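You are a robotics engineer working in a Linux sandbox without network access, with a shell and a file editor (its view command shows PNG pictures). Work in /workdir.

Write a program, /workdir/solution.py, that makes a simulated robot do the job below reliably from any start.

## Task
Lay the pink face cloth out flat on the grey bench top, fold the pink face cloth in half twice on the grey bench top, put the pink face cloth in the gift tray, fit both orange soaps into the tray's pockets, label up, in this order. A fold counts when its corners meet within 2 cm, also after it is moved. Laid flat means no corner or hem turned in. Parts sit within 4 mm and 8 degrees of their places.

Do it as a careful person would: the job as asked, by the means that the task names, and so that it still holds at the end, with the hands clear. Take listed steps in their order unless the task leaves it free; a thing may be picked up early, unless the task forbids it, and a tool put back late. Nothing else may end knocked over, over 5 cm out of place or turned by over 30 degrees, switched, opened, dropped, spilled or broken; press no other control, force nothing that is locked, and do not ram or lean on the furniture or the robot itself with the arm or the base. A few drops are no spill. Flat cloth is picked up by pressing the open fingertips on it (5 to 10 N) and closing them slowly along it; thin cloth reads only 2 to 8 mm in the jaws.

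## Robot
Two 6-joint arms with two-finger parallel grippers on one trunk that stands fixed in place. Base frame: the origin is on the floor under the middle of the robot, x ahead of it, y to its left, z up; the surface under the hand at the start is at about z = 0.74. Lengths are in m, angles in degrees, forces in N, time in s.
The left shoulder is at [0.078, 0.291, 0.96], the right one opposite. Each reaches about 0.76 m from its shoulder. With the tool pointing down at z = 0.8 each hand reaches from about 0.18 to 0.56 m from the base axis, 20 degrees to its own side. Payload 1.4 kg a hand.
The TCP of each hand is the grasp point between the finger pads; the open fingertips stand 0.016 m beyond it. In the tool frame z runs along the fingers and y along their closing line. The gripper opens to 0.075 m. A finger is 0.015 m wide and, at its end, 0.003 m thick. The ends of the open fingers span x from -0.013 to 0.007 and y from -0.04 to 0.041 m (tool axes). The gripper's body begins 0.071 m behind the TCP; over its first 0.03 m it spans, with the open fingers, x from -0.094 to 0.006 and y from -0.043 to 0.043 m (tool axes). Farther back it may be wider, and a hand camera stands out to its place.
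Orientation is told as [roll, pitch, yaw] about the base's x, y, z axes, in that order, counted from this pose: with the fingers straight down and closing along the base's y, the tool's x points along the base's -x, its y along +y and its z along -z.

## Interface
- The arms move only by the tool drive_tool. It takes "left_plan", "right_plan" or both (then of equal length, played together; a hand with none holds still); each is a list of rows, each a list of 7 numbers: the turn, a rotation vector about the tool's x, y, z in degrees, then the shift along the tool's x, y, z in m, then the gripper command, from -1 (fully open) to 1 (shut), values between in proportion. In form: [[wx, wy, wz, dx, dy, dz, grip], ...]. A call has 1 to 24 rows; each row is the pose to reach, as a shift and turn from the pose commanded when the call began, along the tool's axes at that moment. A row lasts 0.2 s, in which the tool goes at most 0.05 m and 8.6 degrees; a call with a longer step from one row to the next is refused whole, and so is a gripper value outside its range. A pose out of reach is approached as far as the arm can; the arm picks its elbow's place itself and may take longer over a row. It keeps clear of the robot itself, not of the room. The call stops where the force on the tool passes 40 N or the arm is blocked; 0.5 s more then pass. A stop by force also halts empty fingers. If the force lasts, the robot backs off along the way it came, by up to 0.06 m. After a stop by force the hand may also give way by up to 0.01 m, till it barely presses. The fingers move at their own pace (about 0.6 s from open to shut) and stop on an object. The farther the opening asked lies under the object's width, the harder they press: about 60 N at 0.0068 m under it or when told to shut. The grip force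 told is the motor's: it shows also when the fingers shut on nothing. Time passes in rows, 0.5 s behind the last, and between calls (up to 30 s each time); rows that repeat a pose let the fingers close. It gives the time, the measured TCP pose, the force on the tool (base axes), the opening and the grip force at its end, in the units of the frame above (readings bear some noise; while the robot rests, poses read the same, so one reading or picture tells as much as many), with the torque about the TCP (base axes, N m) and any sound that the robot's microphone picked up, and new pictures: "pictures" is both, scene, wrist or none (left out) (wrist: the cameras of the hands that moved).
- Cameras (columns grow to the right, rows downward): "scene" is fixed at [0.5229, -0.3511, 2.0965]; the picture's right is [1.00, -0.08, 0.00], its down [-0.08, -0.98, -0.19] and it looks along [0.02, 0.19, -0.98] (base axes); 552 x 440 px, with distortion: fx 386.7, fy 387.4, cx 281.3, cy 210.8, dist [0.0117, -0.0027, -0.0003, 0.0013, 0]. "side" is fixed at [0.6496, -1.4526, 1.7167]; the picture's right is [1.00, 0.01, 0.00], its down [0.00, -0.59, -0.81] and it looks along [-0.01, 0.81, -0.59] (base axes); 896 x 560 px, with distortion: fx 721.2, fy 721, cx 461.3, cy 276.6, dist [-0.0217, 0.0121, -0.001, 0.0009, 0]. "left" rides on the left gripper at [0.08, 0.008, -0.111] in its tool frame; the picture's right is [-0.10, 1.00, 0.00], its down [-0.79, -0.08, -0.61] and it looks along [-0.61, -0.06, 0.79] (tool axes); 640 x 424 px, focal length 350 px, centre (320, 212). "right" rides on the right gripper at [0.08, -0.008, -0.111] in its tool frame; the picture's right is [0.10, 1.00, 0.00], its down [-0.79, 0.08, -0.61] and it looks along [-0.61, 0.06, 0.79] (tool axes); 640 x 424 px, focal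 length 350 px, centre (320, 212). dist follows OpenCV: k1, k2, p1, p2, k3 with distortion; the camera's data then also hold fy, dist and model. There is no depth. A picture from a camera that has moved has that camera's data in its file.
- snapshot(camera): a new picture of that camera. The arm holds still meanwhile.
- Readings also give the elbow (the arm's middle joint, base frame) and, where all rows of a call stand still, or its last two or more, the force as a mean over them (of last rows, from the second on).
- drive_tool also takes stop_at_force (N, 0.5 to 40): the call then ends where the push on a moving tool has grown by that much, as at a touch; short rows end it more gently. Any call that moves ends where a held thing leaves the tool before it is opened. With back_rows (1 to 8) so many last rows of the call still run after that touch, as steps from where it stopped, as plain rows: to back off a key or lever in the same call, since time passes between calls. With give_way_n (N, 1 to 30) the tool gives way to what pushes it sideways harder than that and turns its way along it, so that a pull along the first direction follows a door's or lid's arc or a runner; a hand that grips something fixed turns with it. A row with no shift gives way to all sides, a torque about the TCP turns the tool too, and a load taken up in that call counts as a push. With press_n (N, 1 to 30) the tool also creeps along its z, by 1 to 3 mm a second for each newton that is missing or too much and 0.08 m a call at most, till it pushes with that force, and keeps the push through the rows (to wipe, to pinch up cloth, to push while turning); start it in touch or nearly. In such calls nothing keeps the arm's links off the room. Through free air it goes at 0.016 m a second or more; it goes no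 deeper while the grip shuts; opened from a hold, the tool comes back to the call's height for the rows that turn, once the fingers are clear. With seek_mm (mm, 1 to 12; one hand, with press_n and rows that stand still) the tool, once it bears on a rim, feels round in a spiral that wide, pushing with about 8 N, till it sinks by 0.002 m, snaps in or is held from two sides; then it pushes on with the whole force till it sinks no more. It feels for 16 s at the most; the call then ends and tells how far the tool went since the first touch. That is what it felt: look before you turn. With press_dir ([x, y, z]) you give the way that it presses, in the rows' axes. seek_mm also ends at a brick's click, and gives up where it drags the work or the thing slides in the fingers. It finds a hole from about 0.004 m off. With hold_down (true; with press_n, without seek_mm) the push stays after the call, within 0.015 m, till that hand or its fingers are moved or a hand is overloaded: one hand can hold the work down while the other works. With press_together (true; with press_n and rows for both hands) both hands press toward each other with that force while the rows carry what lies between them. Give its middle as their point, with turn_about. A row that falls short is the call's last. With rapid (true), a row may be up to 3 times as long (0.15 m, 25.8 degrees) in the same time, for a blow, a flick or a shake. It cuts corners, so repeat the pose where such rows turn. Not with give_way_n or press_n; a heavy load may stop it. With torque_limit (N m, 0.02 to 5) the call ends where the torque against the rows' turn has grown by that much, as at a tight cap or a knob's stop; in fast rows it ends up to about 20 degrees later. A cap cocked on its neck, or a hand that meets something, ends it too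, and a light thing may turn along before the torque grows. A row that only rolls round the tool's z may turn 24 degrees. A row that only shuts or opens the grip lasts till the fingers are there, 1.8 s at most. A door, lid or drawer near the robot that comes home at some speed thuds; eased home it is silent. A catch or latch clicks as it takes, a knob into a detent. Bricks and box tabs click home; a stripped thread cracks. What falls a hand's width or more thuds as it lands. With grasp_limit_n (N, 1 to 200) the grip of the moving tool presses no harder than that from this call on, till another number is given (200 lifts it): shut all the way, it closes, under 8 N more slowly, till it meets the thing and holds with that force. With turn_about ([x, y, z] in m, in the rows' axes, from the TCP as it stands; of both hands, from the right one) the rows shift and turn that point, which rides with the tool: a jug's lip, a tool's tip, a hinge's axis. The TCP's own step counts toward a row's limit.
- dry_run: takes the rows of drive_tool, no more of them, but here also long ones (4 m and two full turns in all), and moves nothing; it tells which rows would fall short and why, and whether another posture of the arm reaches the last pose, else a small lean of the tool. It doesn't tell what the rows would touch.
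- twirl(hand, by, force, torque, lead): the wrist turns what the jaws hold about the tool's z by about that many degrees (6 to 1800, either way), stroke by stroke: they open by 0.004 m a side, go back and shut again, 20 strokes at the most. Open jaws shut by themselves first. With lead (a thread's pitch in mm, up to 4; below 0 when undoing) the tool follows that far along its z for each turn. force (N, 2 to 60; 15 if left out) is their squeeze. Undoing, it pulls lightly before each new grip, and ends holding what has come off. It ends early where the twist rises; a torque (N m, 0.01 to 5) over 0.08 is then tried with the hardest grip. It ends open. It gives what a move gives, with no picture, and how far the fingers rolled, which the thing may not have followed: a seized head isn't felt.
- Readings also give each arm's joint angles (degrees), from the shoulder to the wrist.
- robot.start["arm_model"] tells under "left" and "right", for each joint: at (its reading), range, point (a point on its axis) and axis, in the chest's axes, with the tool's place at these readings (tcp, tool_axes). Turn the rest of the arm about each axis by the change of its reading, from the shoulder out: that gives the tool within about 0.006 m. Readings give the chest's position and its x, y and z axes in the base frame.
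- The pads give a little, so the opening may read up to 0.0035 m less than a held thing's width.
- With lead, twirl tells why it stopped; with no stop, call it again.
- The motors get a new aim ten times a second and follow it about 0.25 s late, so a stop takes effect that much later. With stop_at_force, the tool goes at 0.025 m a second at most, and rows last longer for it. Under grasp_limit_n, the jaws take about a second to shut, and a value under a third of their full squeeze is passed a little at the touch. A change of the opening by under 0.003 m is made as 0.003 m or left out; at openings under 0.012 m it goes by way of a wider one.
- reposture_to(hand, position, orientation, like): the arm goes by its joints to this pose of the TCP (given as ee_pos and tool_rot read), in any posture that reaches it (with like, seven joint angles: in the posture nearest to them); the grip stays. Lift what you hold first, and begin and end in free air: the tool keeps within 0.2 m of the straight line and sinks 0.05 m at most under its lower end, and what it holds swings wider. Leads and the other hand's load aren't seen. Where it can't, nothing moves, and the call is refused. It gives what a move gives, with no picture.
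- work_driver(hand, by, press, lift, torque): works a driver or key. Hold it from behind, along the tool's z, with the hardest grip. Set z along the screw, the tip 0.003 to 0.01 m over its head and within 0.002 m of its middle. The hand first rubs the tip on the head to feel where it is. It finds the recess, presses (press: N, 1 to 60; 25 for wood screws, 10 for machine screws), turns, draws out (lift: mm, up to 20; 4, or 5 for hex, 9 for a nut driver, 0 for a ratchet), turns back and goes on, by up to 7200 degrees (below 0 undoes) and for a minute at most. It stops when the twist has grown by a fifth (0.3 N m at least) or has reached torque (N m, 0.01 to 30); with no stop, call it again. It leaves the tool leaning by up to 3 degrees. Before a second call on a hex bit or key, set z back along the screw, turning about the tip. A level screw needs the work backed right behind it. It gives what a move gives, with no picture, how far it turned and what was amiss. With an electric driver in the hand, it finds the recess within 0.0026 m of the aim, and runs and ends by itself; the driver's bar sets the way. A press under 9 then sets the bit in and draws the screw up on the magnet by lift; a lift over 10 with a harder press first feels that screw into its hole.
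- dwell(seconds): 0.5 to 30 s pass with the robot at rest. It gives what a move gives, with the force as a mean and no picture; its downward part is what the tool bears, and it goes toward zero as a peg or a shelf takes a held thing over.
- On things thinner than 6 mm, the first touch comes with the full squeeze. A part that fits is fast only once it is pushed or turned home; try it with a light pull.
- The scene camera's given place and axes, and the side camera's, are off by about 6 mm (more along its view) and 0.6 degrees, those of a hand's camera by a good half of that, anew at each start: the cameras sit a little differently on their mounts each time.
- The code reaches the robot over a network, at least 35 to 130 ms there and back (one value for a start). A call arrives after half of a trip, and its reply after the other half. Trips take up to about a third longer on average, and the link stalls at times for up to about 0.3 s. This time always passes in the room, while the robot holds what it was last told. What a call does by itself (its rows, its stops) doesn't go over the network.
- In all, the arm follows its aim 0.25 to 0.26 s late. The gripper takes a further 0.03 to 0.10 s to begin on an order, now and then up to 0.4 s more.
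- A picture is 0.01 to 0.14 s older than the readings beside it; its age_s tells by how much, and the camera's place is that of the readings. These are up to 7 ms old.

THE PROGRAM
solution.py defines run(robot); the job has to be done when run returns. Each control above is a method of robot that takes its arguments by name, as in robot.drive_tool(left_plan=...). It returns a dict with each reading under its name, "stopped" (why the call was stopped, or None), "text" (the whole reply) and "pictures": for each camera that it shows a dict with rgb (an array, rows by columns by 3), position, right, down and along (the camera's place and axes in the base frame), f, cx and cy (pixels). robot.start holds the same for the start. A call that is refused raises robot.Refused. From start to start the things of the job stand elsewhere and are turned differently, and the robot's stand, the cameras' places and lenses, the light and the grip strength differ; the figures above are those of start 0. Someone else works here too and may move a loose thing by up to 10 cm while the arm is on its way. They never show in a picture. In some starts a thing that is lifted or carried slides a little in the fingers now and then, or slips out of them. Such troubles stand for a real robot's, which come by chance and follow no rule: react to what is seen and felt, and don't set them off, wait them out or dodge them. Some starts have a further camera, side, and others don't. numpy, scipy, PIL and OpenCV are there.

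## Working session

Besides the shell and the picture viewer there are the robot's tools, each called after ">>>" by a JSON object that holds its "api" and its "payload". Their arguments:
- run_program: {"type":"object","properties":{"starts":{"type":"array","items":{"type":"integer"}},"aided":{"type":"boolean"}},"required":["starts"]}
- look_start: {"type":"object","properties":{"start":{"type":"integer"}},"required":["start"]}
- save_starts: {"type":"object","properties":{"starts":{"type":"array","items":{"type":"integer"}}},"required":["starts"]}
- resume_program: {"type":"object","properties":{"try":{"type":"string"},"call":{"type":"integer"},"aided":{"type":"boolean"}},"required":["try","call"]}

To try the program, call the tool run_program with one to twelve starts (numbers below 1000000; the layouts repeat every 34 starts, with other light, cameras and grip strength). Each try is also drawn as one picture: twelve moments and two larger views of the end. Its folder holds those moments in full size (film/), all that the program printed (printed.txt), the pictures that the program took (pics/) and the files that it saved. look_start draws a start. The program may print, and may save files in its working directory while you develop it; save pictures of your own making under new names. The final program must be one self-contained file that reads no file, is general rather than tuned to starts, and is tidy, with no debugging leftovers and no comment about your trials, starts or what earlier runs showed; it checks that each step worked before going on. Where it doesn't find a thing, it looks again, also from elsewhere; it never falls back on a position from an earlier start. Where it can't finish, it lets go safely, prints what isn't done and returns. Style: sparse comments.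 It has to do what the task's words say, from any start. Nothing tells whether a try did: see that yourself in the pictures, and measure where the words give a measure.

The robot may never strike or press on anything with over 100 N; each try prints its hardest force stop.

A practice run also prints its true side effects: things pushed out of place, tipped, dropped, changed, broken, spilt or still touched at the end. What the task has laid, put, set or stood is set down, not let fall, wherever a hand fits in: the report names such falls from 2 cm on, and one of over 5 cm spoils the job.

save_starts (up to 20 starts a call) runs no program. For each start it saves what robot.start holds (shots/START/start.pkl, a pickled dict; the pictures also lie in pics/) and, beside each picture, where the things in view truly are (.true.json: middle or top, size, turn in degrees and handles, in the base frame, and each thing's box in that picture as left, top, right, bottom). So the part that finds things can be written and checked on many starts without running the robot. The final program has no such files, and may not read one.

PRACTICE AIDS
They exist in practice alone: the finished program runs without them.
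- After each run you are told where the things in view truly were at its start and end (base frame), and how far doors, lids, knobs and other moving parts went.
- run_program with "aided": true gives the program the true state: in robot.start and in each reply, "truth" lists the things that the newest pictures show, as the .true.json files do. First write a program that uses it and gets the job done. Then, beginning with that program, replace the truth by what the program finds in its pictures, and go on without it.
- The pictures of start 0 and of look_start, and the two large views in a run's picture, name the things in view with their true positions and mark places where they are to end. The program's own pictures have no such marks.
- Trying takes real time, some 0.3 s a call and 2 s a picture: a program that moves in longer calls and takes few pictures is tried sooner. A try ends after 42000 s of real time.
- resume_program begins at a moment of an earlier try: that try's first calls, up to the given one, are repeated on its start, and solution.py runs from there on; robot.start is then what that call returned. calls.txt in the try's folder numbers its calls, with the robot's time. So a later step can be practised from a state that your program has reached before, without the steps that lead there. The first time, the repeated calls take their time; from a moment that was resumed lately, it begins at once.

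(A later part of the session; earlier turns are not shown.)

```bash
cd /workdir; cat src/e_cloth.py
```

```text
# ---------------------------------------------------------------- the cloth

class Spot:
    """A pinch at `at`, steered by the outline's point `mark`.

    At an edge, one finger pins the cloth there while the other sweeps the edge `inward` against it;
    the hand leans as it closes, so that the sweeping finger stays `step` below the pinning one.
    """

    def __init__(self, at, mark, R, inward=None, step=0.0):
        self.at, self.mark, self.R, self.inward, self.step = at, mark, R, inward, step
        self.trim = 0.0

    def pads(self, pose, width):
        """The ends of the pinning and of the sweeping finger."""
        p, R = pose
        half = width / 2 * R[:, 1] * np.sign(R[:2, 1] @ self.inward)
        return tips(p, R) + half, tips(p, R) - half

    def stop(self, width, height, rock=0.0):
        """The fingertips' middle at an opening, with the lower one at a height, and the orientation."""
        if self.inward is None:
            return self.at, height, width, self.R
        lean = self.trim + math.asin(min((self.step + rock) / max(width, 0.016), VAR['most']))
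        R = turn_of(-lean * np.r_[left_of(self.inward), 0]) @ self.R
        back = width / 2 * R[:2, 1] * np.sign(R[:2, 1] @ self.inward)
        return self.at - back, height + width / 2 * abs(R[2, 1]), width, R


def pair_of_grasps(places, options, room):
    """The cheapest orientations for both hands that keep them apart: (cost, orientations), or None."""
    left, right = (options[h][:50] for h in HANDS)
    for cost, *turns in sorted(((a[0] + b[0], a[1], b[1]) for a in left for b in right), key=lambda p: p[0]):
        if gap_between(*[(over(places[h], 0, R), R) for h, R in zip(HANDS, turns)]) > room:
            return cost, dict(zip(HANDS, turns))
    return None


def swing_of(point, centre, to):
    """How far the cloth turns, like a trailer, when it is dragged by a point, and how much it may buckle."""
    angle = wrap(bearing(centre - point) - bearing(point - to))
    left = math.atan(math.tan(math.radians(angle / 2)) * math.exp(-norm(to - point) / 0.25))
    return 2 * math.degrees(left) - angle, max(abs(angle) - 65, 0)


class Cloth:
    def __init__(self, rig):
        self.rig = rig
        self.shift = {h: np.zeros(2) for h in HANDS}
        self.sighted = set()
        self.tried, self.doubled = [], []
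        self.tray = None
        self.near = np.array([0.31, 0.15])
        self.ahead = np.array([1.0, 0.0])

    def place(self, x, y):
        """A point of the work area, counted from the middle of its near side."""
        return self.near + x * self.ahead + y * left_of(self.ahead)

    def look(self):
        """The cloth's outline, with the hands out of the way; also keeps the work area clear of the tray."""
        self.tray = self.rig.search(find_tray, 'the tray')
        outline = self.rig.search(find_cloth, 'the cloth')
        self.near[1] = np.clip(points_of(self.tray, CUBE * TRAY)[:, 1].max() + 0.2, 0.15, 0.26)
        dev_outline(outline)  #DEV
        return outline

    def sight(self, hand, points, mark, radius=0.035, search=0.04, z=0.003):
        """Update where this hand finds what an outline shows; returns the change, or None."""
        change = match_outline(self.rig.hand_view(hand), points + self.shift[hand], mark + self.shift[hand],
                               radius, search if hand in self.sighted else 0.06, z)
        log('  sight', hand, None if change is None else (change * 1000).round(), (self.shift[hand] * 1000).round(), DBG.pop('match', ''))  #DEV
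        if change is not None:
            self.shift[hand] = self.shift[hand] + change
            self.sighted.add(hand)
            for other in set(HANDS) - self.sighted:
                self.shift[other] = 0.7 * self.shift[hand]
        return change

    def paths(self, ways, turns=None):
        """Poses that take the fingertips through stops (xy, height, opening, orientation), the wrists leaning apart."""
        paths = {h: [] for h in ways}
        for stops in zip(*ways.values()):
            axis = np.r_[left_of(unit(stops[0][0] - stops[-1][0])), 0]
            for tilt in np.radians(np.arange(0, 25, 2)):
                poses = [leaning(h, stop[0] + self.shift[h], stop[1],
                                 turn_of(SIGN[h] * tilt * axis) @ (stop[3] if len(stop) > 3 else turns[h]))
                         for h, stop in zip(ways, stops)]
                if len(poses) < 2 or gap_between(*poses) > 0.028:
                    break
            for hand, pose, stop in zip(ways, poses, stops):
                paths[hand].append((*pose, stop[2] if len(stop) > 2 else None))
        return paths

    def hover(self, shape, spots, width, layers):
        """Bring the open fingers over the spots as the hands' own cameras see them."""
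        rig, height = self.rig, 0.014 + 0.005 * layers

        def above(z):
            return self.paths({h: [s.stop(width, z)] for h, s in spots.items()})

        high = {h: path[0][:2] for h, path in above(height + 0.055).items()}
        if not rig.travel(high, width, then=above(height + 0.022), hold=1, pictures='wrist'):
            return False
        for look in range(3):
            changes = [self.sight(h, shape, s.mark, z=0.003 * layers) for h, s in spots.items()]
            if any(c is None for c in changes):
                return False
            if look and max(map(norm, changes)) < 0.008:
                break
            if not rig.move(above(height), step=0.012, hold=1, check=True):
                return False
            rig.settle(list(spots), 0.003, 2)
            rig.stay(list(spots), pictures='wrist')
        return True

    def gauge(self, hand, shape, spot):
        """Note the point of the cloth on which the inner finger has come down; returns how far it is off."""
        p, R = self.rig.pose(hand)
        pad = spot.pads((p, R), self.rig.width(hand))[0]
        level = pad[2] + min(0.007 * R[2, 0], -0.013 * R[2, 0]) - BENCH
        self.sight(hand, shape, spot.mark, 0.022, 0.02, level)
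        off, spot.at = pad[:2] - self.shift[hand] - spot.at, pad[:2] - self.shift[hand]
        log(f'  gauge {hand[0]} in={off @ spot.inward * 1000:.1f} side={off @ left_of(spot.inward) * 1000:.1f} level={level * 1000:.1f}')  #DEV
        return off

    def pinch(self, shape, spots, width, layers=1, exact=False, push=6.0):
        """Pinch the cloth at the spots; False if it is not there or not caught."""
        rig = self.rig
        if not self.hover(shape, spots, width, layers):
            return False

        def close(hands, widths, lift=0.0, rock=0.0, **options):
            paths = self.paths({h: [s.stop(w, lift + 0.001, rock) for w in widths] for h, s in spots.items()})
            return rig.move({h: paths[h] for h in hands}, **options)

        def touch(rock, finger, **options):
            """Bear down on one finger alone; returns the heights at which it is read."""
            close(spots, [width], 0.0 if finger else 0.003 * layers - 0.001, rock, step=0.008)
            close(spots, [width], 0.0, rock, push=VAR['feel'], hold=2, **options)
            dev_show(rig, list(spots), 'touch')  #DEV
            return {h: s.pads(rig.pose(h), width)[finger][2] for h, s in spots.items()}

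        if exact:
            bench, clear = touch(0.007, 1), 0.004 + 0.005 * layers
            for tries in range(3):
                shifts, wanted = dict(self.shift), {h: s.at for h, s in spots.items()}
                close(spots, [width], clear, -0.005, step=0.012)
                cloth = touch(-0.005, 0, pictures='wrist')
                offs = {h: self.gauge(h, shape, s) for h, s in spots.items()}
                if tries == 2 or all(abs(offs[h] @ s.inward) < 0.006 and norm(offs[h]) < 0.01 for h, s in spots.items()):
                    break
                log('NOTE again')  #DEV
                close(spots, [width], clear, -0.005, step=0.012)
                for hand, spot in spots.items():
                    spot.at, self.shift[hand] = wanted[hand], shifts[hand] - 0.8 * offs[hand]
            for hand, spot in spots.items():
                spot.trim = np.clip(cloth[hand] - bench[hand] - spot.step - VAR['bias'][layers], -0.005, 0.005) / width
                log(f'  LEVEL {hand[0]} layers={layers} bench={(bench[hand] - BENCH) * 1000:.1f} step={(cloth[hand] - bench[hand]) * 1000:.1f} trim={math.degrees(spot.trim):.1f}')  #DEV
        elif not close(spots, [width], step=0.008):
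            return False
        # Small changes of the opening get lost, so the last one is large.
        widths = [*np.linspace(width, 0.013, math.ceil((width - 0.013) / 0.0045) + 1), VAR['shut'] * exact]
        if not close(spots, widths, push=push, hold=3):
            close(spots, [0], push=push, hold=2)
        dev_show(rig, list(spots), 'pinch')  #DEV
        slack = [h for h in spots if rig.squeeze(h) < 5]
        if slack:
            close(slack, [0.008, 0], push=push, hold=3)
            dev_show(rig, slack, 'regrip')  #DEV
        return all(rig.width(h) > 0.001 for h in spots)

    def carry(self, ways, turns=None, step=0.02, **options):
        """Take the fingertips through their stops; False if the cloth is lost on the way."""
        done = self.rig.move(self.paths(ways, turns), step=step, check=True, **options)
        dev_show(self.rig, list(ways), 'carry')  #DEV
        return done and all(self.rig.width(h) > 0.0008 for h in ways)

    def let_go(self, hands, width=0.045):
        """Bring whatever is held down to the bench, open and lift off."""
        rig = self.rig
        paths = {}
        for hand in hands:
            p, R = rig.arms[hand].goal
            if tips(p, R)[2] > BENCH + 0.045 and 0.0008 < rig.width(hand) < 0.025:
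                paths[hand] = [(*leaning(hand, tips(p, R)[:2], 0.04, R), None)]
        if paths:
            rig.move(paths)
        poses = {h: rig.arms[h].goal for h in hands if rig.arms[h].width < 0.025}
        if poses:
            rig.move({h: [(p + f * width / 2 * abs(R[2, 1]) * UP, R, f * width) for f in (0.3, 0.65, 1)]
                      for h, (p, R) in poses.items()}, hold=1)
        rig.rise(hands, 0.1)

    # Spreading

    def staleness(self, xy):
        return sum(norm(xy - old) < 0.03 for old in self.tried[-10:] + 4 * self.doubled)

    def hems(self, outline):
        """Pairs of corners that may be the ends of one hem: (doubt, corner, next corner), the likeliest first."""
        corners, found = outline.corners, []
        for i, a in enumerate(corners):
            for b in (corners[(i + k) % len(corners)] for k in (1, 2, 3)[:len(corners) - 1]):
                length = norm(b.xy - a.xy)
                doubt = (abs(length - CLOTH) + outline.bulge(a, b)
                         + 0.002 * (max(a.angle - 100, 0) + max(b.angle - 100, 0)))
                if doubt < 0.065 and length < CLOTH + 0.02:
                    found.append((1000 * doubt + 5 * (self.staleness(a.xy) + self.staleness(b.xy)), a, b))
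        return sorted(found, key=lambda f: f[0])

    def lay_stop(self, hand, x, z):
        return self.place(0.025 + x, SIGN[hand] * (CLOTH / 2 - 0.018)), z

    def hem_holds(self, a, b):
        """Ways for both hands to take a hem by its ends: (cost, spots, orientations at the end)."""
        inward = left_of(unit(b.xy - a.xy))
        for pair, by_edge in itertools.product(((a, b), (b, a)), (True, False)):
            ends, side = dict(zip(HANDS, pair)), unit(pair[0].xy - pair[1].xy)
            square = wrap(bearing(left_of(self.ahead)) - bearing(side))
            if abs(square) > 68:
                continue
            if by_edge:
                places = {h: c.xy - SIGN[h] * 0.018 * side + 0.012 * inward for h, c in ends.items()}
                options = {h: grasps(h, places[h] + self.shift[h], along(inward, 7), 20) for h in HANDS}
            else:
                places = {h: c.xy + 0.02 * c.inward for h, c in ends.items()}
                options = {h: grasps(h, places[h] + self.shift[h], across(c.inward), 40) for h, c in ends.items()}
            for hand in HANDS:
                xy, z = self.lay_stop(hand, 0, 0)
                finals = [tool(yaw_of(R) + square, 12) for _, R in options[hand]]
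                options[hand] = [o for o, R in zip(options[hand], finals)
                                 if abs(wrap(yaw_of(R) - bearing(xy - base_of(hand)[:2]))) < 106]
            found = pair_of_grasps(places, options, 0.025)
            if found:
                cost, turns = found
                spots = {h: Spot(places[h] + 0.016 * inward, c.xy, turns[h], inward) if by_edge
                         else Spot(places[h], c.xy, turns[h]) for h, c in ends.items()}
                cost = 0.2 * cost + 0.1 * abs(square) + (0 if by_edge else VAR['corner'] + 20 * (pair[0] is b))
                yield cost, spots, {h: tool(yaw_of(turns[h]) + square, 12) for h in HANDS}

    def hang_and_lay(self, outline, spots, turns):
        """Lift a hem till the cloth hangs free, then draw it down flat toward the robot."""
        log('LAY', 'corner' if spots['left'].inward is None else 'edge', 'rapid' * (VAR['k'] % 2), *[s.mark.round(2) for s in spots.values()])  #DEV

        def ways(stops):
            return {h: [self.lay_stop(h, x, z) for x, z in stops] for h in HANDS}

        marks = [s.mark for s in spots.values()]
        self.tried += marks
        if self.pinch(outline.points, spots, 0.044):
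            doubled = [s.mark for h, s in spots.items() if self.rig.width(h) > 0.0051]
            if doubled and len(self.doubled) < 3:
                log('NOTE doubled')  #DEV
                self.doubled += doubled
                return self.let_go(HANDS)
            self.doubled = []
            up = ways([(0.15, 0.2), (0.26, 0.31), (0.34, 0.295)])
            if (self.carry({h: [(s.at, 0.05)] for h, s in spots.items()}, {h: s.R for h, s in spots.items()})
                    and self.carry(up, turns, 0.03, hold=3)):
                dev_side(self.rig)  #DEV
                if VAR['k'] % 2:
                    self.carry(ways([(0.34, 0.275), (0.34, 0.275), (0.25, 0.24), (0.16, 0.165), (0.095, 0.09), (0.06, 0.055),
                                     (0.035, 0.032), (0.015, 0.017), (0, 0.008)]), turns, 0.12, rapid=True)
                else:
                    self.carry(ways([(0.34, 0.26), (0.22, 0.21), (0.13, 0.11), (0.045, 0.035), (0, 0.008)]), turns, 0.03)
        self.let_go(HANDS)

    def drags_to_bring(self, outline, a, b):
        """Drags by either end of a hem, costed by how well it then lies for both hands."""
        drags = []
        for corner, other, sign in ((a, b, 1), (b, a, -1)):
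            for x in np.arange(0.0, 0.26, 0.03):
                for y in np.arange(-0.13, 0.2, 0.03):
                    to = self.place(x, y)
                    swing, buckle = swing_of(corner.xy, outline.centre, to)
                    if buckle < 20 and norm(to - corner.xy) > 0.05:
                        end = to + rz(math.radians(swing))[:2, :2] @ (other.xy - corner.xy)
                        cost = (norm(to - self.place(0.04, 0.13 * sign)) ** 2
                                + norm(end - self.place(0.04, -0.13 * sign)) ** 2
                                + 20 * min((end - self.near) @ self.ahead + 0.03, 0) ** 2)
                        drags.append((cost + 0.01 * self.staleness(corner.xy) + 0.001 * buckle, corner, to))
        return drags

    def drags_to_open(self, outline):
        """Long outward drags, by the corners that look most like the cloth's own."""
        drags = []
        for corner in outline.corners:
            for x, y, cost in ((-0.03, 0.12, 0), (-0.03, 0.04, 3), (0, -0.12, 15), (0.24, 0.17, 45), (0.2, -0.1, 55)):
                to = self.place(x, y)
                way = to - corner.xy
                if norm(way) > 0.08:
                    cost += (2 * max(corner.angle - 100, 0) + 15 * self.staleness(corner.xy)
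                             + 20 * unit(way) @ corner.inward + 250 * (corner.xy - outline.centre) @ self.ahead
                             + 200 * max(0.23 - norm(way), 0) + 1.5 * swing_of(corner.xy, outline.centre, to)[1])
                    drags.append((cost, corner, to))
        return drags

    def within_reach(self, drags):
        """For each corner its cheapest drag that a hand can make: (hand, spot, where to)."""
        options, done = {}, set()
        for _, corner, to in sorted(drags, key=lambda d: d[0]):
            at = corner.xy + 0.02 * corner.inward
            if corner not in options:
                options[corner] = [(*o, h) for h in HANDS
                                   for o in grasps(h, at + self.shift[h], across(corner.inward), 60)[:1]]
            usable = [o for o in options[corner] if norm(to - base_of(o[2])[:2]) < 0.62]
            if usable and corner not in done:
                done.add(corner)
                _, R, hand = min(usable, key=lambda o: o[0])
                yield hand, Spot(at, corner.xy, R), to

    def drag(self, outline, hand, spot, to):
        self.tried.append(spot.mark)
        self.doubled = []
        log('PULL', hand, spot.mark, to)  #DEV
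        if self.pinch(outline.points, {hand: spot}, 0.044, 3):
            way, azimuth = to - spot.mark, bearing(to - base_of(hand)[:2])
            yaw = wrap(yaw_of(spot.R) - azimuth) + swing_of(spot.mark, outline.centre, to)[0]
            if self.carry({hand: [(spot.at + 0.15 * way, 0.04)]}, {hand: spot.R}, 0.03):
                self.carry({hand: [(spot.at + 0.9 * way, 0.025), (spot.at + way, 0.007)]},
                           {hand: tool(azimuth + np.clip(yaw, -95, 95))}, 0.03)
        self.let_go([hand])

    def moves(self, outline):
        """The moves that may spread the cloth further, the best first."""
        hems = self.hems(outline) if outline.area > 0.56 * CLOTH ** 2 else []
        holds = [(doubt + cost, *hold) for doubt, *hem in hems[:4] for cost, *hold in self.hem_holds(*hem)]
        log('  holds', [round(h[0]) for h in holds], [round(h[0]) for h in hems])  #DEV
        for cost, *hold in sorted(holds, key=lambda h: h[0])[:3]:
            if cost < hems[0][0] + 55:
                yield self.hang_and_lay, *hold
        for drags in [self.drags_to_bring(outline, *hem[1:]) for hem in hems[:1]] + [self.drags_to_open(outline)]:
            for drag in self.within_reach(drags):
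                yield self.drag, *drag

    def spread(self):
        """Work on the cloth till it lies flat where both hands can fold it."""
        before, stuck = None, 0
        for _ in range(VAR['attempts']):
            outline = self.look()
            if outline.is_flat() and self.near_corners(outline):
                return outline
            stuck = stuck + 1 if before and outline.is_like(before) else 0
            before = outline
            moves = list(itertools.islice(self.moves(outline), stuck // 2 + 1))
            if not moves:
                raise Failed('no corner of the cloth is within reach')
            move, *details = moves[stuck // 2 % len(moves)]
            move(outline, *details)
        raise Failed('the cloth does not lie flat')

    # Folding

    def frame_of(self, outline):
        """The outline's corners, near left, near right, far right, far left, and its axes."""
        quad = outline.quad()
        quad = np.roll(quad, -int(np.argmin((quad + np.roll(quad, -1, 0)) @ self.ahead)), 0)
        return quad, unit(quad[2] + quad[3] - quad[0] - quad[1]), unit(quad[0] + quad[3] - quad[1] - quad[2])

    def steady(self, hand, *poses, least=-12):
        """Orientations of one pitch for the fingertips at places (xy, yaw, roll), or None."""
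        for pitch in sorted(range(least, 45, 2), key=abs):
            turns = [tool(yaw, pitch, roll) for _, yaw, roll in poses]
            places = [xy + self.shift[hand] for xy, *_ in poses]
            if all(reaches(hand, over(xy + k * unit(xy - base_of(hand)[:2]), z, R), R)
                   for xy, R in zip(places, turns) for k, z in ((-0.006, -0.02), (0.012, 0), (0.012, 0.04))):
                return turns
        return None

    def near_corners(self, outline):
        """The pinches for the first fold and the orientations at its end, if the flat cloth lies well for it."""
        quad, u, v = self.frame_of(outline)
        if norm((quad[0] + quad[1]) / 2 - self.near) > 0.07 or u @ self.ahead < 0.95:
            return None
        spots, turns = {}, {}
        for hand, corner in zip(HANDS, quad):
            s = SIGN[hand]
            at, yaw = corner - s * VAR['s1'] * v + VAR['d1'] * u, bearing(-s * v)
            found = self.steady(hand, (at - 0.01 * u, yaw, s * 5),
                                (at + (0.23 - VAR['slide']) * u, yaw, 0), least=VAR.get("least", 4))
            if not found:
                return None
            spots[hand], turns[hand] = Spot(at, corner, found[1], u, VAR['step1']), found[1]
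        return spots, turns

    def lay_on(self, shape, marks, ends, turns, way, height, low=False):
        """Bring held edges down short of `ends`, draw them up to there by sight and let them unroll."""
        rig = self.rig

        def short(*stops):
            return {h: [(xy - x * way, height + z, *rest) for x, z, *rest in stops] for h, xy in ends.items()}

        for look, (search, stops) in enumerate(VAR['lay']):
            dev_track('lay', self, *VAR['uv'])  #DEV
            changes = [self.sight(h, shape, marks[h], 0.022, search, height - 0.02) for h in ends]
            if look > 2 and all(c is None or c @ way < 0.0025 for c in changes):
                break
            if not self.carry(short(*stops), turns, 0.012, hold=1):
                return
            rig.settle(list(ends), 0.002, 2)
            rig.stay(list(ends), pictures='wrist')
        dev_track('placed', self, *VAR['uv'])  #DEV
        if low:
            pins = {h: Spot(xy - 0.003 * way, None, tool(yaw_of(turns[h]), math.degrees(math.asin(-turns[h][2, 0]))), -way) for h, xy in ends.items()}
            self.carry({h: [s.stop(0.006, low)[:2] + (None, s.R)] for h, s in pins.items()}, None, 0.008, hold=1, pictures='wrist')
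            dev_track('low', self, *VAR['uv'])  #DEV
            self.carry({h: [s.stop(w, low, -0.3 * w) for w in (0.014, 0.022, 0.032, 0.042, 0.052)] for h, s in pins.items()}, hold=1, pictures='wrist')
            dev_track('pinned', self, *VAR['uv'])  #DEV
            self.carry({h: [s.stop(0.052, z, -0.3 * 0.052) for z in (0.022, 0.035, 0.06)] for h, s in pins.items()}, pictures='wrist')
        else:
            self.carry(short((-0.005, 0.003, 0.016), (-0.012, 0.008, 0.03), (-0.02, 0.016, 0.045), (-0.025, 0.03, 0.055)), turns, pictures='wrist')
        dev_track('open', self, *VAR['uv'])  #DEV

    def first_fold(self, outline):
        """Lift the near hem till the rest has slid closer, then lay it on the far hem."""
        log('FOLD1')  #DEV
        quad, u, v = self.frame_of(outline)
        dev_order(quad); VAR['uv'] = u, v  #DEV
        spots, turns = self.near_corners(outline)
        shifts = self.shift
        if self.pinch(quad, spots, VAR['d1'] + 0.012, exact=True, push=VAR['push1']):
            dev_bite(self, spots, u, v)  #DEV
            slid, shifts = quad - VAR['slide'] * u, dict(self.shift)
            marks = dict(zip(HANDS, slid[:1:-1]))
            grips = {h: s.at - s.mark for h, s in spots.items()}
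            ends = {h: marks[h] + g + (VAR['past'] + SIGN[h] * VAR['skew'] - 2 * g @ u) * u + VAR['o'] * v for h, g in grips.items()}
            if self.carry({h: [(s.at + 0.003 * u, 0.03), (s.at + VAR['topx'] * u, VAR['top']),
                               (ends[h] - 0.085 * u, 0.1), (ends[h] - 0.06 * u, 0.06)] for h, s in spots.items()},
                          turns, hold=1, pictures='wrist'):
                self.lay_on(slid, marks, ends, turns, u, VAR['h1'])
        self.let_go(HANDS)
        self.shift = shifts

    def second_fold(self, outline):
        """Lay the strip's left end on its right one."""
        log('FOLD2')  #DEV
        hand = 'left'
        quad, u, v = self.frame_of(outline)
        VAR['uv'] = u, v  #DEV
        bite, inset = VAR['d2'], VAR['s2']
        left, right = unit(quad[0] - quad[3]), unit(quad[1] - quad[2])
        edge, end = quad[3] + inset * left, quad[2] + inset * right
        turns = self.steady(hand, (edge, bearing(u), 0), (end + bite * v, bearing(u), VAR['out2']), least=VAR['least2'])
        if not turns:
            raise Failed('the folded cloth is out of reach')
        spot, shifts = Spot(edge - bite * v, quad[3] + 0.5 * inset * left, turns[0], -v, VAR['step2']), self.shift
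        if self.pinch(quad, {hand: spot}, bite + 0.014, 2, True, push=VAR['push2']):
            self.rig.stay([hand], pictures='wrist'); dev_track('pinch', self, u, v)  #DEV
            grip, shifts = spot.at - edge, dict(self.shift)
            end = end + grip - (VAR['past2'] + 2 * grip @ v) * v + VAR['u2'] * u

            def way(stops):
                return {hand: [(spot.at + f * (end - spot.at), z) for f, z in stops]}

            if (self.carry({hand: [(spot.at - 0.004 * v, 0.025, None, spot.stop(0, 0)[3])]})
                    and self.carry(way([(0.3, 0.085), (0.45, 0.095)]), {hand: turns[0]}, pictures='wrist')
                    and not dev_track('top', self, u, v)  #DEV
                    and self.carry(way([(0.58, 0.085), (0.7, 0.066)]), {hand: turns[1]}, hold=1, pictures='wrist')):
                self.lay_on(quad, {hand: quad[2]}, {hand: end}, {hand: turns[1]}, -v, VAR['h2'], VAR['low2'])
        self.let_go([hand])
        self.shift = shifts

    def stow(self, outline):
        """Take the packet by its open side and draw it down into the tray."""
        log('STOW')  #DEV
        rig, hand = self.rig, 'right'
        quad, u, v = self.frame_of(outline)
        bite = VAR['d3']
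        at = quad[2] + VAR['s3'] * unit(quad[1] - quad[2]) + bite * v
        azimuth = bearing(self.tray[0] - base_of(hand)) + 35

        def landing(tray, at):
            trail, overhang = heading(azimuth + wrap(bearing(tray[1][:, 0]) - azimuth, 90)), quad.mean(0) - at
            return points_of(tray, BED)[:2] - (overhang @ v + VAR['back3']) * trail + (overhang @ u) * left_of(trail), trail

        end, trail = landing(self.tray, at)
        poses = (at - 0.025 * v, bearing(u), 8), (at, bearing(u), 40), (end, bearing(trail) - 90, VAR['out3'])
        turns = self.steady(hand, *poses) or self.steady(hand, *poses[:2])
        if not turns:
            raise Failed('the folded cloth is out of reach')
        spot = Spot(at, quad[2] - 0.03 * u, turn_of(math.radians(8) * np.r_[-u, 0]) @ turns[0], v, VAR['step3'])
        leant = turn_of(math.radians(VAR['out3']) * np.r_[u, 0]) @ spot.R

        def down(tray, stops):
            end, trail = landing(tray, spot.at)
            return ({hand: [(end + x * trail, *rest) for x, *rest in stops]},
                    {hand: rz(math.radians(bearing(trail) - bearing(v))) @ leant})

        rig.travel({hand: self.paths(*down(self.tray, [(0.02, 0.1)]))[hand][0][:2]}, 0.06, hold=1, pictures='wrist')
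        shift = np.r_[self.shift[hand], 0]
        seen = sight_tray(rig.hand_view(hand), (self.tray[0] + shift, self.tray[1]))
        log('  tray', None if seen is None else (seen[0] - self.tray[0] - shift) * 1000); DBG.clear()  #DEV
        if self.pinch(quad, {hand: spot}, bite + 0.018, 4, True, push=VAR['push3']):
            tray = self.tray if seen is None else (seen[0] - np.r_[self.shift[hand], 0], seen[1])
            rig.stay([hand], pictures='wrist')  #DEV
            dev_gaps('held', u, v)  #DEV
            if (self.carry({hand: [(spot.at + 0.005 * v, 0.05, None, spot.stop(0, 0)[3]), (spot.at + 0.025 * v, 0.1), (spot.at + 0.02 * v, 0.15)]},
                           {hand: leant}, pictures='wrist')
                    and self.carry(*down(tray, [(VAR['down'][0][0], 0.15)]), 0.025, hold=1, pictures='wrist')):
                dev_side(rig)  #DEV
                if self.carry(*down(tray, VAR['down']), 0.014, hold=1, pictures='wrist'):
                    dev_gaps('down', -left_of(trail), trail)  #DEV
                    self.carry(*down(tray, VAR['off3']), 0.012, pictures='wrist')
        self.let_go([hand], 0.05)
```

```bash
cd /workdir; cat src/d_things.py src/f_soap.py
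```

```text
# ---------------------------------------------------------------- the tray and the soaps

# The tray's frame lies at the middle of its rim, x toward the pockets; a soap's at its centre, x lengthwise.
TRAY = np.array([0.134, 0.103, 0.032])
WALL, DIVIDER = 0.006, 0.069
BED = np.array([-0.031, 0, -0.027])
POCKETS = np.array([[0.1, 0.0462, -0.003], [0.1, -0.0462, -0.003]])
LIP, POCKET_DEPTH = np.array([0.022, 0.0277, 0]), 0.008
SOAP, ROUND, BAND = np.array([0.026, 0.02, 0.01]), 0.0018, 0.0143
CUBE = np.array([[x, y, z] for x in (1, -1) for y in (1, -1) for z in (1, -1)])
BRIGHT, WARM, WOODEN = np.array([[0.4, 0.4, 0.4], [1, 0, -1], [1, 1, -1]])


def level_pose(xy, z, yaw):
    return np.array([xy[0], xy[1], z]), rz(math.radians(yaw))


def points_of(pose, points):
    return pose[0] + np.asarray(points, float) @ pose[1].T


def within(frame, pose):
    """A pose as told in another's frame."""
    return frame[1].T @ (pose[0] - frame[0]), frame[1].T @ pose[1]


def carried(frame, pose):
    return frame[0] + frame[1] @ pose[0], frame[1] @ pose[1]


def tray_edges():
    """Edges as (start, end, the way across them, the colour that is lost on crossing)."""
    x, y = TRAY[:2] - WALL / 2
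    bars = [((-x, y, 0), (x, y, 0)), ((x, y, 0), (x, -y, 0)), ((x, -y, 0), (-x, -y, 0)),
            ((-x, -y, 0), (-x, y, 0)), ((DIVIDER, y, 0), (DIVIDER, -y, 0))]
    edges = []
    for a, b in np.array(bars):
        run = unit(b - a) * WALL
        for out in (np.cross(run, UP), np.cross(UP, run)):
            edges.append((a + run + out / 2, b - run + out / 2, out, WOODEN))
    for pocket, side in itertools.product(POCKETS, ((1, 0, 0), (-1, 0, 0), (0, 1, 0), (0, -1, 0))):
        middle, run = pocket + side * LIP, 0.9 * np.cross(side, UP) * LIP
        edges.append((middle - run, middle + run, -np.array(side), BRIGHT))
    return edges


def soap_edges(eye):
    """The edges of a soap that are seen from `eye`, a point in its frame."""
    x, y, z = np.eye(3)
    core, edges = SOAP - ROUND, []
    faces = [s * axis for axis in (z, y, x) for s in (1, -1)]
    shown = [face @ eye > abs(face) @ SOAP + 0.05 * norm(eye) for face in faces]
    for i, face in enumerate(faces):
        for j, other in enumerate(faces):
            if not shown[i] or face @ other or shown[j] and i > 0:
                continue
            run, axis = np.cross(face, other), (face + other) * core
            out = unit(face + other) if shown[j] else unit(np.cross(run, eye - axis))
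            middle, end = axis + ROUND * out * np.sign(out @ (face + other)), abs(run) @ core
            spans = [(-end, -BAND - 0.001), (BAND + 0.001, end)] if run @ x else [(-end, end)]
            if shown[j]:
                spans = [(0.002 - BAND, BAND - 0.002)] if run @ x else spans
            edges += [(middle + a * run, middle + b * run, other, BRIGHT if shown[j] else WARM) for a, b in spans]
        if shown[i] and not face @ x:
            run = np.cross(face, x) * core
            edges += [(face * SOAP + s * BAND * x - run, face * SOAP + s * BAND * x + run, -s * x, WARM)
                      for s in (1, -1)]
    return edges


def fit_edges(view, edges, pose, doubt, step, blurs):
    """Pull a pose, known to `doubt` (shifts, turns), onto the picture's edges: (share of them found, pose)."""
    rows = [(a + f * (b - a), unit(b - a), unit(out), colour) for a, b, out, colour in edges
            for f in np.linspace(0, 1, int(norm(b - a) / step) + 2)]
    points, tangents, outs, colours = map(np.array, zip(*rows))
    image = cv2.GaussianBlur(view.rgb / view.grey.astype(np.float32), (0, 0), 0.7)
    prior = np.diag(1 / np.r_[doubt[:3], np.radians(doubt[3:])] ** 2)
    x = np.zeros(6)

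    def moved(x):
        return pose[0] + x[:3], turn_of(x[3:]) @ pose[1]

    def project(x, offset=0):
        return view.pixels(points_of(moved(x), points + offset))

    def drops(at, normal, offsets):
        uv = (at[:, None] + offsets[:, None] * normal[:, None]).astype(np.float32)
        gap = (1.2 * normal[:, None]).astype(np.float32)
        before, after = (cv2.remap(image, uv + s * gap, None, cv2.INTER_LINEAR) for s in (-1, 1))
        seen = np.minimum(*(cv2.remap(view.seen, uv + 2 * s * gap, None, cv2.INTER_NEAREST) for s in (-1, 1)))
        return np.maximum(((before - after) * colours[:, None]).sum(-1), 0) * seen, seen

    for blur in blurs:
        at = project(x)
        normal = (project(x, 1e-3 * tangents) - at)[:, ::-1] * [1, -1]
        normal *= np.sign((normal * (project(x, 1e-3 * outs) - at)).sum(1, keepdims=True))
        normal /= np.linalg.norm(normal, axis=1, keepdims=True) + 1e-9
        offsets = np.arange(-2 * blur - 1, 2 * blur + 1.1, 0.5)
        pull = drops(at, normal, offsets)[0] ** 3 * np.exp(-0.5 * (offsets / blur) ** 2)
        shift = pull @ offsets / (pull.sum(1) + 1e-9)
        weight = np.minimum(np.cbrt(pull.max(1)) / 0.15, 1) ** 2 / (blur ** 2 + 2 * shift ** 2) / 4
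        J = np.stack([((project(x + d) - at) * normal).sum(1) / 1e-4 for d in 1e-4 * np.eye(6)], 1)
        x += np.linalg.solve(J.T * weight @ J + prior, J.T @ (weight * shift) * 1.3 - prior @ x)
    drop, seen = drops(project(x), normal, np.zeros(1))
    return float(np.minimum(drop / 0.12, 1).sum() / max(seen.sum(), 0.25 * len(seen))), moved(x)


def fit_tray(view, pose, doubt, blurs=(8, 6, 5, 4, 3, 3, 2, 2, 1.5, 1.5, 1.5)):
    return fit_edges(view, tray_edges(), pose, doubt, 0.003, blurs)


def fit_soap(view, pose, doubt, blurs=(8, 6, 5, 4, 3, 3, 2, 2)):
    for stage in (blurs, (2, 1.5, 1.5, 1.5)):
        edges = soap_edges(pose[1].T @ (view.at - pose[0]))
        if not edges:
            return 0.0, pose
        score, pose = fit_edges(view, edges, pose, doubt, 0.0012, stage)
    return score, pose


def best_of(fits):
    return max(fits, key=lambda fit: fit[0])


def rough_tray(view, low, high, yaws):
    """The place and yaw, but for a half turn, at which the tray's outline best fits the wood in view."""
    patch = Patch(view, low, high, 0.004, BENCH + 0.02)
    wood, (a, b) = (2 * patch.wood() - 1) * patch.seen * (1 - patch.pink()), TRAY[:2]
    margin = [(s * (a + 0.02), 0, 0.015, b) for s in (1, -1)] + [(0, s * (b + 0.02), a, 0.015) for s in (1, -1)]
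    scores = np.array([patch.mean_over(wood, yaw, (0, 0, a, b)) - 0.5 * patch.mean_over(wood, yaw, *margin)
                       for yaw in yaws])
    k, row, column = np.unravel_index(scores.argmax(), scores.shape)
    DBG['rough'] = round(float(scores.max()), 2)  #DEV
    return (patch.xy[row, column], yaws[k]) if scores.max() > 0.2 else None


def find_tray(view):
    """The tray's pose in a fixed camera's picture, or None."""
    rough = rough_tray(view, (0.05, -0.85), (1.0, 0.75), np.arange(0, 180, 5))
    if rough is None:
        return None
    score, pose = best_of(fit_tray(view, level_pose(rough[0], BENCH + TRAY[2], rough[1] + flip),
                                   (0.02, 0.02, 0.005, 0.3, 0.3, 5), (4, 3, 3, 2, 2, 1.5, 1.5))
                          for flip in (0, 180))
    DBG['tray'] = DBG['rough'], score  #DEV
    return pose if score > 0.35 else None


def sight_tray(view, guess):
    """The tray's full pose in a hand camera's picture, or None."""
    doubt = (0.02, 0.02, 0.012, 4, 4, 5)
    fits = [fit_tray(view, guess, doubt)]
    if fits[0][0] < 0.85:
        rough = rough_tray(view, guess[0][:2] - 0.3, guess[0][:2] + 0.3,
                           bearing(guess[1][:, 0]) + np.arange(-30, 31, 5))
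        for dx, dy in [(0, 0), (1, 0), (-1, 0), (0, 1), (0, -1), (1, 1), (1, -1), (-1, 1), (-1, -1)] if rough else []:
            start = level_pose(rough[0] + 0.011 * np.array([dx, dy]), BENCH + TRAY[2], rough[1])
            fits.append(fit_tray(view, start, doubt, (14, 12, 10, 8, 8, 6, 6, 5, 4, 3, 3, 2, 2, 1.5, 1.5)))
    score, pose = best_of(fits)
    DBG['tray'] = [round(f[0], 2) for f in fits]  #DEV
    return pose if score > 0.62 else None


def sight_soap(view, guess, spread=0.008):
    """The full pose of a soap that lies about at `guess`, or None."""
    doubt = (0.01, 0.01, 0.008, 4, 4, 10)
    offsets = [(0, 0, 0), (1, 0, 0), (-1, 0, 0), (0, 1, 0), (0, -1, 0), (0, 0, 1), (0, 0, -1)]
    fits = [fit_soap(view, (guess[0] + spread * np.array(offset), guess[1]), doubt) for offset in offsets]
    score, pose = best_of(fits)
    DBG['soap'] = [round(f[0], 2) for f in fits]  #DEV
    return pose if score > 0.6 else None


def find_soaps(view, low=(0.1, -0.7), high=(0.78, 0.6), z=BENCH + 0.014):
    """Rough poses of the soaps that lie label up, the clearest first."""
    patch = Patch(view, low, high, 0.002, z + SOAP[2])
    orange = ramp(patch.red + patch.yellow, 0, 0.9) * patch.seen
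    green = ramp(patch.red, 0, -0.4) * (patch.yellow > -0.02) * patch.seen
    middle, half, yaws, scores = (SOAP[0] + BAND) / 2, (SOAP[0] - BAND) / 2, np.arange(0, 180, 10), []
    for yaw in yaws:
        ends = np.minimum(*(patch.mean_over(orange, yaw, (s * middle, 0, half, SOAP[1])) for s in (1, -1)))
        band = patch.mean_over(orange, yaw, (0, 0, BAND - 0.003, SOAP[1]))
        stripe = np.maximum(*(patch.mean_over(green, yaw, (0, s * 0.015, 0.012, 0.005)) for s in (1, -1)))
        scores.append(np.maximum(ends - band, 0) * (0.25 + ramp(stripe, 0.02, 0.3)))
    scores = np.array(scores)
    best, found = scores.max(0), []
    while best.max() > max(0.08, 0.25 * scores.max()) and len(found) < 2:
        spot = np.unravel_index(best.argmax(), best.shape)
        DBG.setdefault('soaps', []).append(round(float(best.max()), 2))  #DEV
        found.append(level_pose(patch.xy[spot], z, yaws[scores[:, spot[0], spot[1]].argmax()]))
        best[np.linalg.norm(patch.xy - patch.xy[spot], axis=2) < 0.055] = 0
    DBG.setdefault('soaps', []).append(round(float(best.max()), 2))  #DEV
    return found


DBG = {}  #DEV

# ---------------------------------------------------------------- the soaps

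def seat_of(tray, pocket, flip=0, lift=0.0):
    """The pose of a soap in a pocket, or `lift` above that."""
    return carried(tray, (POCKETS[pocket] + UP * (SOAP[2] - POCKET_DEPTH + lift), rz(math.radians(90 + flip))))


def hand_for(soap, held):
    """The hand's pose that puts a soap, `held` so in its frame, at a pose."""
    R = soap[1] @ held[1].T
    return soap[0] - R @ held[0], R


def misfit(soap, tray, pocket):
    """How a soap lies off its seat: the shift in the tray's axes, the yaw and the tilt."""
    p, R = within(seat_of(tray, pocket), soap)
    return p, wrap(bearing(R[:, 0]), 180), math.degrees(math.acos(min(R[2, 2], 1)))


class Soaps:
    def __init__(self, rig):
        self.rig = rig
        self.seated = set()

    def is_placed(self, soap, tray):
        return any(norm(misfit(soap, tray, k)[0][:2]) < 0.04 for k in self.seated)

    def survey(self):
        tray = self.rig.search(find_tray, 'the tray')
        soaps = self.rig.search(lambda view: [s for s in find_soaps(view) if not self.is_placed(s, tray)], 'a soap')
        log('SURVEY', NOW[0], tray[0], round(bearing(tray[1][:, 0])), [s[0] for s in soaps], DBG); DBG.clear()  #DEV
        return tray, soaps

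    def plan(self, soap, tray):
        """Hand, hold, pocket and flip with which the hand reaches both the soap and its seat."""
        def strain(hand, p, R):
            out = np.r_[unit(p[:2] - base_of(hand)[:2]), 0]
            if not reaches(hand, p, R):
                return math.inf
            return 5 * sum(not reaches(hand, p + k * out + z * UP, R)
                           for k, z in ((-0.01, -0.01), (-0.025, 0), (0.015, 0.02), (0.03, 0.04)))

        plans = []
        for hand, yaw, pitch in itertools.product(HANDS, (90, -90, 0, 180), range(-36, 41, 4)):
            R = tool(yaw, pitch)
            held = within((-TIP * R[:, 2] + 0.009 * abs(R[2, 0]) * UP, R), (np.zeros(3), np.eye(3)))
            cost = 0.6 * abs(pitch) + 6 * (yaw % 180 == 0) + strain(hand, *hand_for(soap, held))
            for pocket, flip in itertools.product({0, 1} - self.seated, (0, 180)) if cost < math.inf else ():
                plans.append((cost + strain(hand, *hand_for(seat_of(tray, pocket, flip), held)),
                              hand, held, pocket, flip))
        plans = [p for p in plans if p[0] < math.inf]
        return min(plans, key=lambda p: p[0])[1:] if plans else None

    def reach(self, hand, soap, held, lift=0.0):
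        p, R = hand_for(soap, held)
        end = tips(p, R)
        return leaning(hand, end[:2], end[2] - BENCH + lift, R)

    def bring(self, hand, pose, step=0.012, within=0.001):
        """Go to a pose with care and take a picture there."""
        done = self.rig.move({hand: [(*pose, None)]}, step=step, hold=1)
        self.rig.settle([hand], within, 3)
        self.rig.stay([hand], pictures='wrist')
        dev_show(self.rig, hand, 'bring')  #DEV
        return done

    def look_for(self, hand, soap, tray):
        """The soap nearest to where one is expected, as the hand's camera sees it, or None."""
        view, xy = self.rig.hand_view(hand), soap[0][:2]
        rough = sorted(find_soaps(view, xy - 0.17, xy + 0.17, soap[0][2]), key=lambda s: norm(s[0] - soap[0]))
        for guess in rough + [soap]:
            found = sight_soap(view, guess)
            log('  soap', guess[0], DBG, None if found is None else dev_pose(found)); DBG.clear()  #DEV
            if found is not None and not self.is_placed(found, tray):
                flip = 180 * (found[1][:, 0] @ soap[1][:, 0] < 0)
                return found[0], found[1] @ rz(math.radians(flip))
        return None

    def take(self, hand, soap, held, tray):
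        """Grip a soap and lift it; returns how it then lies in the hand and where it lay, or None."""
        rig = self.rig
        size = 2 * abs(held[1][1]) @ SOAP
        rig.travel({hand: self.reach(hand, soap, held, 0.11)}, size + 0.018,
                   then={hand: [(*self.reach(hand, soap, held, 0.075), None)]}, hold=1, pictures='wrist')
        for look in range(4):
            seen = self.look_for(hand, soap, tray)
            if seen is None:
                return None
            soap, moved = seen, norm(seen[0] - soap[0])
            if look and moved < 0.008:
                break
            self.bring(hand, self.reach(hand, soap, held, 0.06 if moved > 0.06 else 0.026), 0.02, 0.002)
        self.bring(hand, self.reach(hand, soap, held), 0.008, 0.002)
        log('  at soap', dev_pose(within(rig.pose(hand), sight_soap(rig.hand_view(hand), soap) or soap)), 'want', dev_pose(held), DBG); DBG.clear()  #DEV
        rig.grip([hand], 0.0, hold=3, grasp_limit_n=20)
        dev_show(rig, hand, 'grip')  #DEV
        if abs(rig.width(hand) - size) > 0.006:
            return None
        rig.move({hand: [(*self.reach(hand, soap, held, 0.056), None)]}, step=0.014, hold=1, pictures='wrist')
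        held = self.in_hand(hand, rig.hand_view(hand), held)
        return held and (held, soap)

    def in_hand(self, hand, view, held):
        """How the soap now lies in the hand; None if it is gone."""
        if self.rig.width(hand) < 0.03:
            return None
        pose = self.rig.pose(hand)
        seen = sight_soap(view, carried(pose, held), 0.005)
        log('  held', None if seen is None else dev_pose(within(pose, seen)), DBG); DBG.clear()  #DEV
        return held if seen is None else within(pose, seen)

    def take_stock(self, hand, held, tray):
        """How the soap lies in the hand and where the tray is, by the last picture; None if either is lost."""
        view = self.rig.hand_view(hand)
        held = self.in_hand(hand, view, held)
        if held is None:
            return None
        view.hide(points_of(carried(self.rig.pose(hand), held), CUBE * (SOAP + 0.001)))
        tray = sight_tray(view, tray)
        log('  tray', None if tray is None else dev_pose(tray), DBG); DBG.clear()  #DEV
        return tray and (held, tray)

    def set_in(self, hand, held, tray, pocket, flip):
        """Steer the held soap over the pocket by sight and circle it in; returns the tray's pose, or None."""
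        rig = self.rig

        def at(xy, height):
            p, R = seat_of(tray, pocket, flip, POCKET_DEPTH + height)
            return self.reach(hand, (p + np.r_[xy, 0], R), held)

        if not rig.travel({hand: at((0, 0), 0.037)}, hold=1, pictures='wrist'):
            return None
        looks, pushes, pushed = 0, 0, False
        while pushes < 6 and looks < 8:
            stock = self.take_stock(hand, held, tray)
            if stock is None:
                return None
            held, tray = stock
            soap = carried(rig.pose(hand), held)
            off, yaw, tilt = misfit(soap, tray, pocket)
            log(f'  MISFIT {off * 1000} {yaw:.1f} {tilt:.1f} | {dev_misfit()}')  #DEV
            bias = 0.002 * bool(pushes) * heading(120 * pushes)
            looks += 1
            if pushed and off[2] < POCKET_DEPTH - 0.0028 and abs(off[:2]).max() < 0.0035:
                rig.grip([hand], rig.width(hand) + 0.009, hold=2)
                rig.move({hand: [(*self.reach(hand, soap, held, 0.035), None)]}, step=0.01, hold=1, pictures='wrist')
                return tray
            if pushed:
                rig.move({hand: [(*at(bias, 0.012), None)]}, step=0.01)
                looks, pushes, pushed = 0, pushes + 1, False
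            elif (off[2] < POCKET_DEPTH + 0.01 and abs(yaw) < 2 + 0.5 * looks
                  and norm(soap[0][:2] - seat_of(tray, pocket)[0][:2] - bias) < 0.001 + 0.0004 * looks):
                radii = np.array([0, 2, 3, 4, 4, 5, 5, 6, 6, 7, 7, 7, 6, 5, 4, 2, 0]) / 1000
                rig.move({hand: [(*at(bias + r * heading(51 * k), -0.003 - 0.0005 * k), None)
                                 for k, r in enumerate(radii)]}, step=0.007, hold=1, pictures='wrist')
                dev_show(rig, hand, 'lower')  #DEV
                looks, pushed = 0, True
                continue
            self.bring(hand, at(bias, 0.02 if norm(off[:2]) > 0.015 else 0.006))
        return None

    def put_back(self, hand, held, soap):
        rig = self.rig
        rig.rise([hand], 0.09)
        rig.travel({hand: self.reach(hand, soap, held, 0.05)})
        rig.move({hand: [(*self.reach(hand, soap, held, -0.002), None)]}, step=0.01, hold=1)
        rig.grip([hand], rig.width(hand) + 0.015, hold=2)

    def is_seated(self, hand, tray, pocket):
        view = self.rig.hand_view(hand)
        soap, tray = sight_soap(view, seat_of(tray, pocket), 0.004), sight_tray(view, tray)
        if soap is None or tray is None:
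            log('  SEATED?', DBG); DBG.clear()  #DEV
            return False
        off, yaw, tilt = misfit(soap, tray, pocket)
        log(f'  SEATED {off * 1000} {yaw:.1f} {tilt:.1f} | {dev_misfit()}', DBG); DBG.clear()  #DEV
        return abs(off).max() < 0.004 and abs(yaw) < 6 and tilt < 6

    def move_one(self, soap, tray, hand, held, pocket, flip):
        log('PLAN', hand, dev_pose(held), pocket, flip)  #DEV
        taken = self.take(hand, soap, held, tray)
        if taken:
            tray = self.set_in(hand, taken[0], tray, pocket, flip)
            if tray and self.is_seated(hand, tray, pocket):
                self.seated.add(pocket)
            elif self.rig.width(hand) > 0.03 and self.rig.squeeze(hand) > 3:
                self.put_back(hand, *taken)

    def fill(self):
        for _ in range(VAR.get('soap_attempts', 8)):
            tray, soaps = self.survey()
            for soap in soaps:
                plan = self.plan(soap, tray)
                if plan:
                    self.move_one(soap, tray, *plan)
                    break
            if len(self.seated) == 2:
                return
        raise Failed(f'{2 - len(self.seated)} of the soaps not seated')
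```

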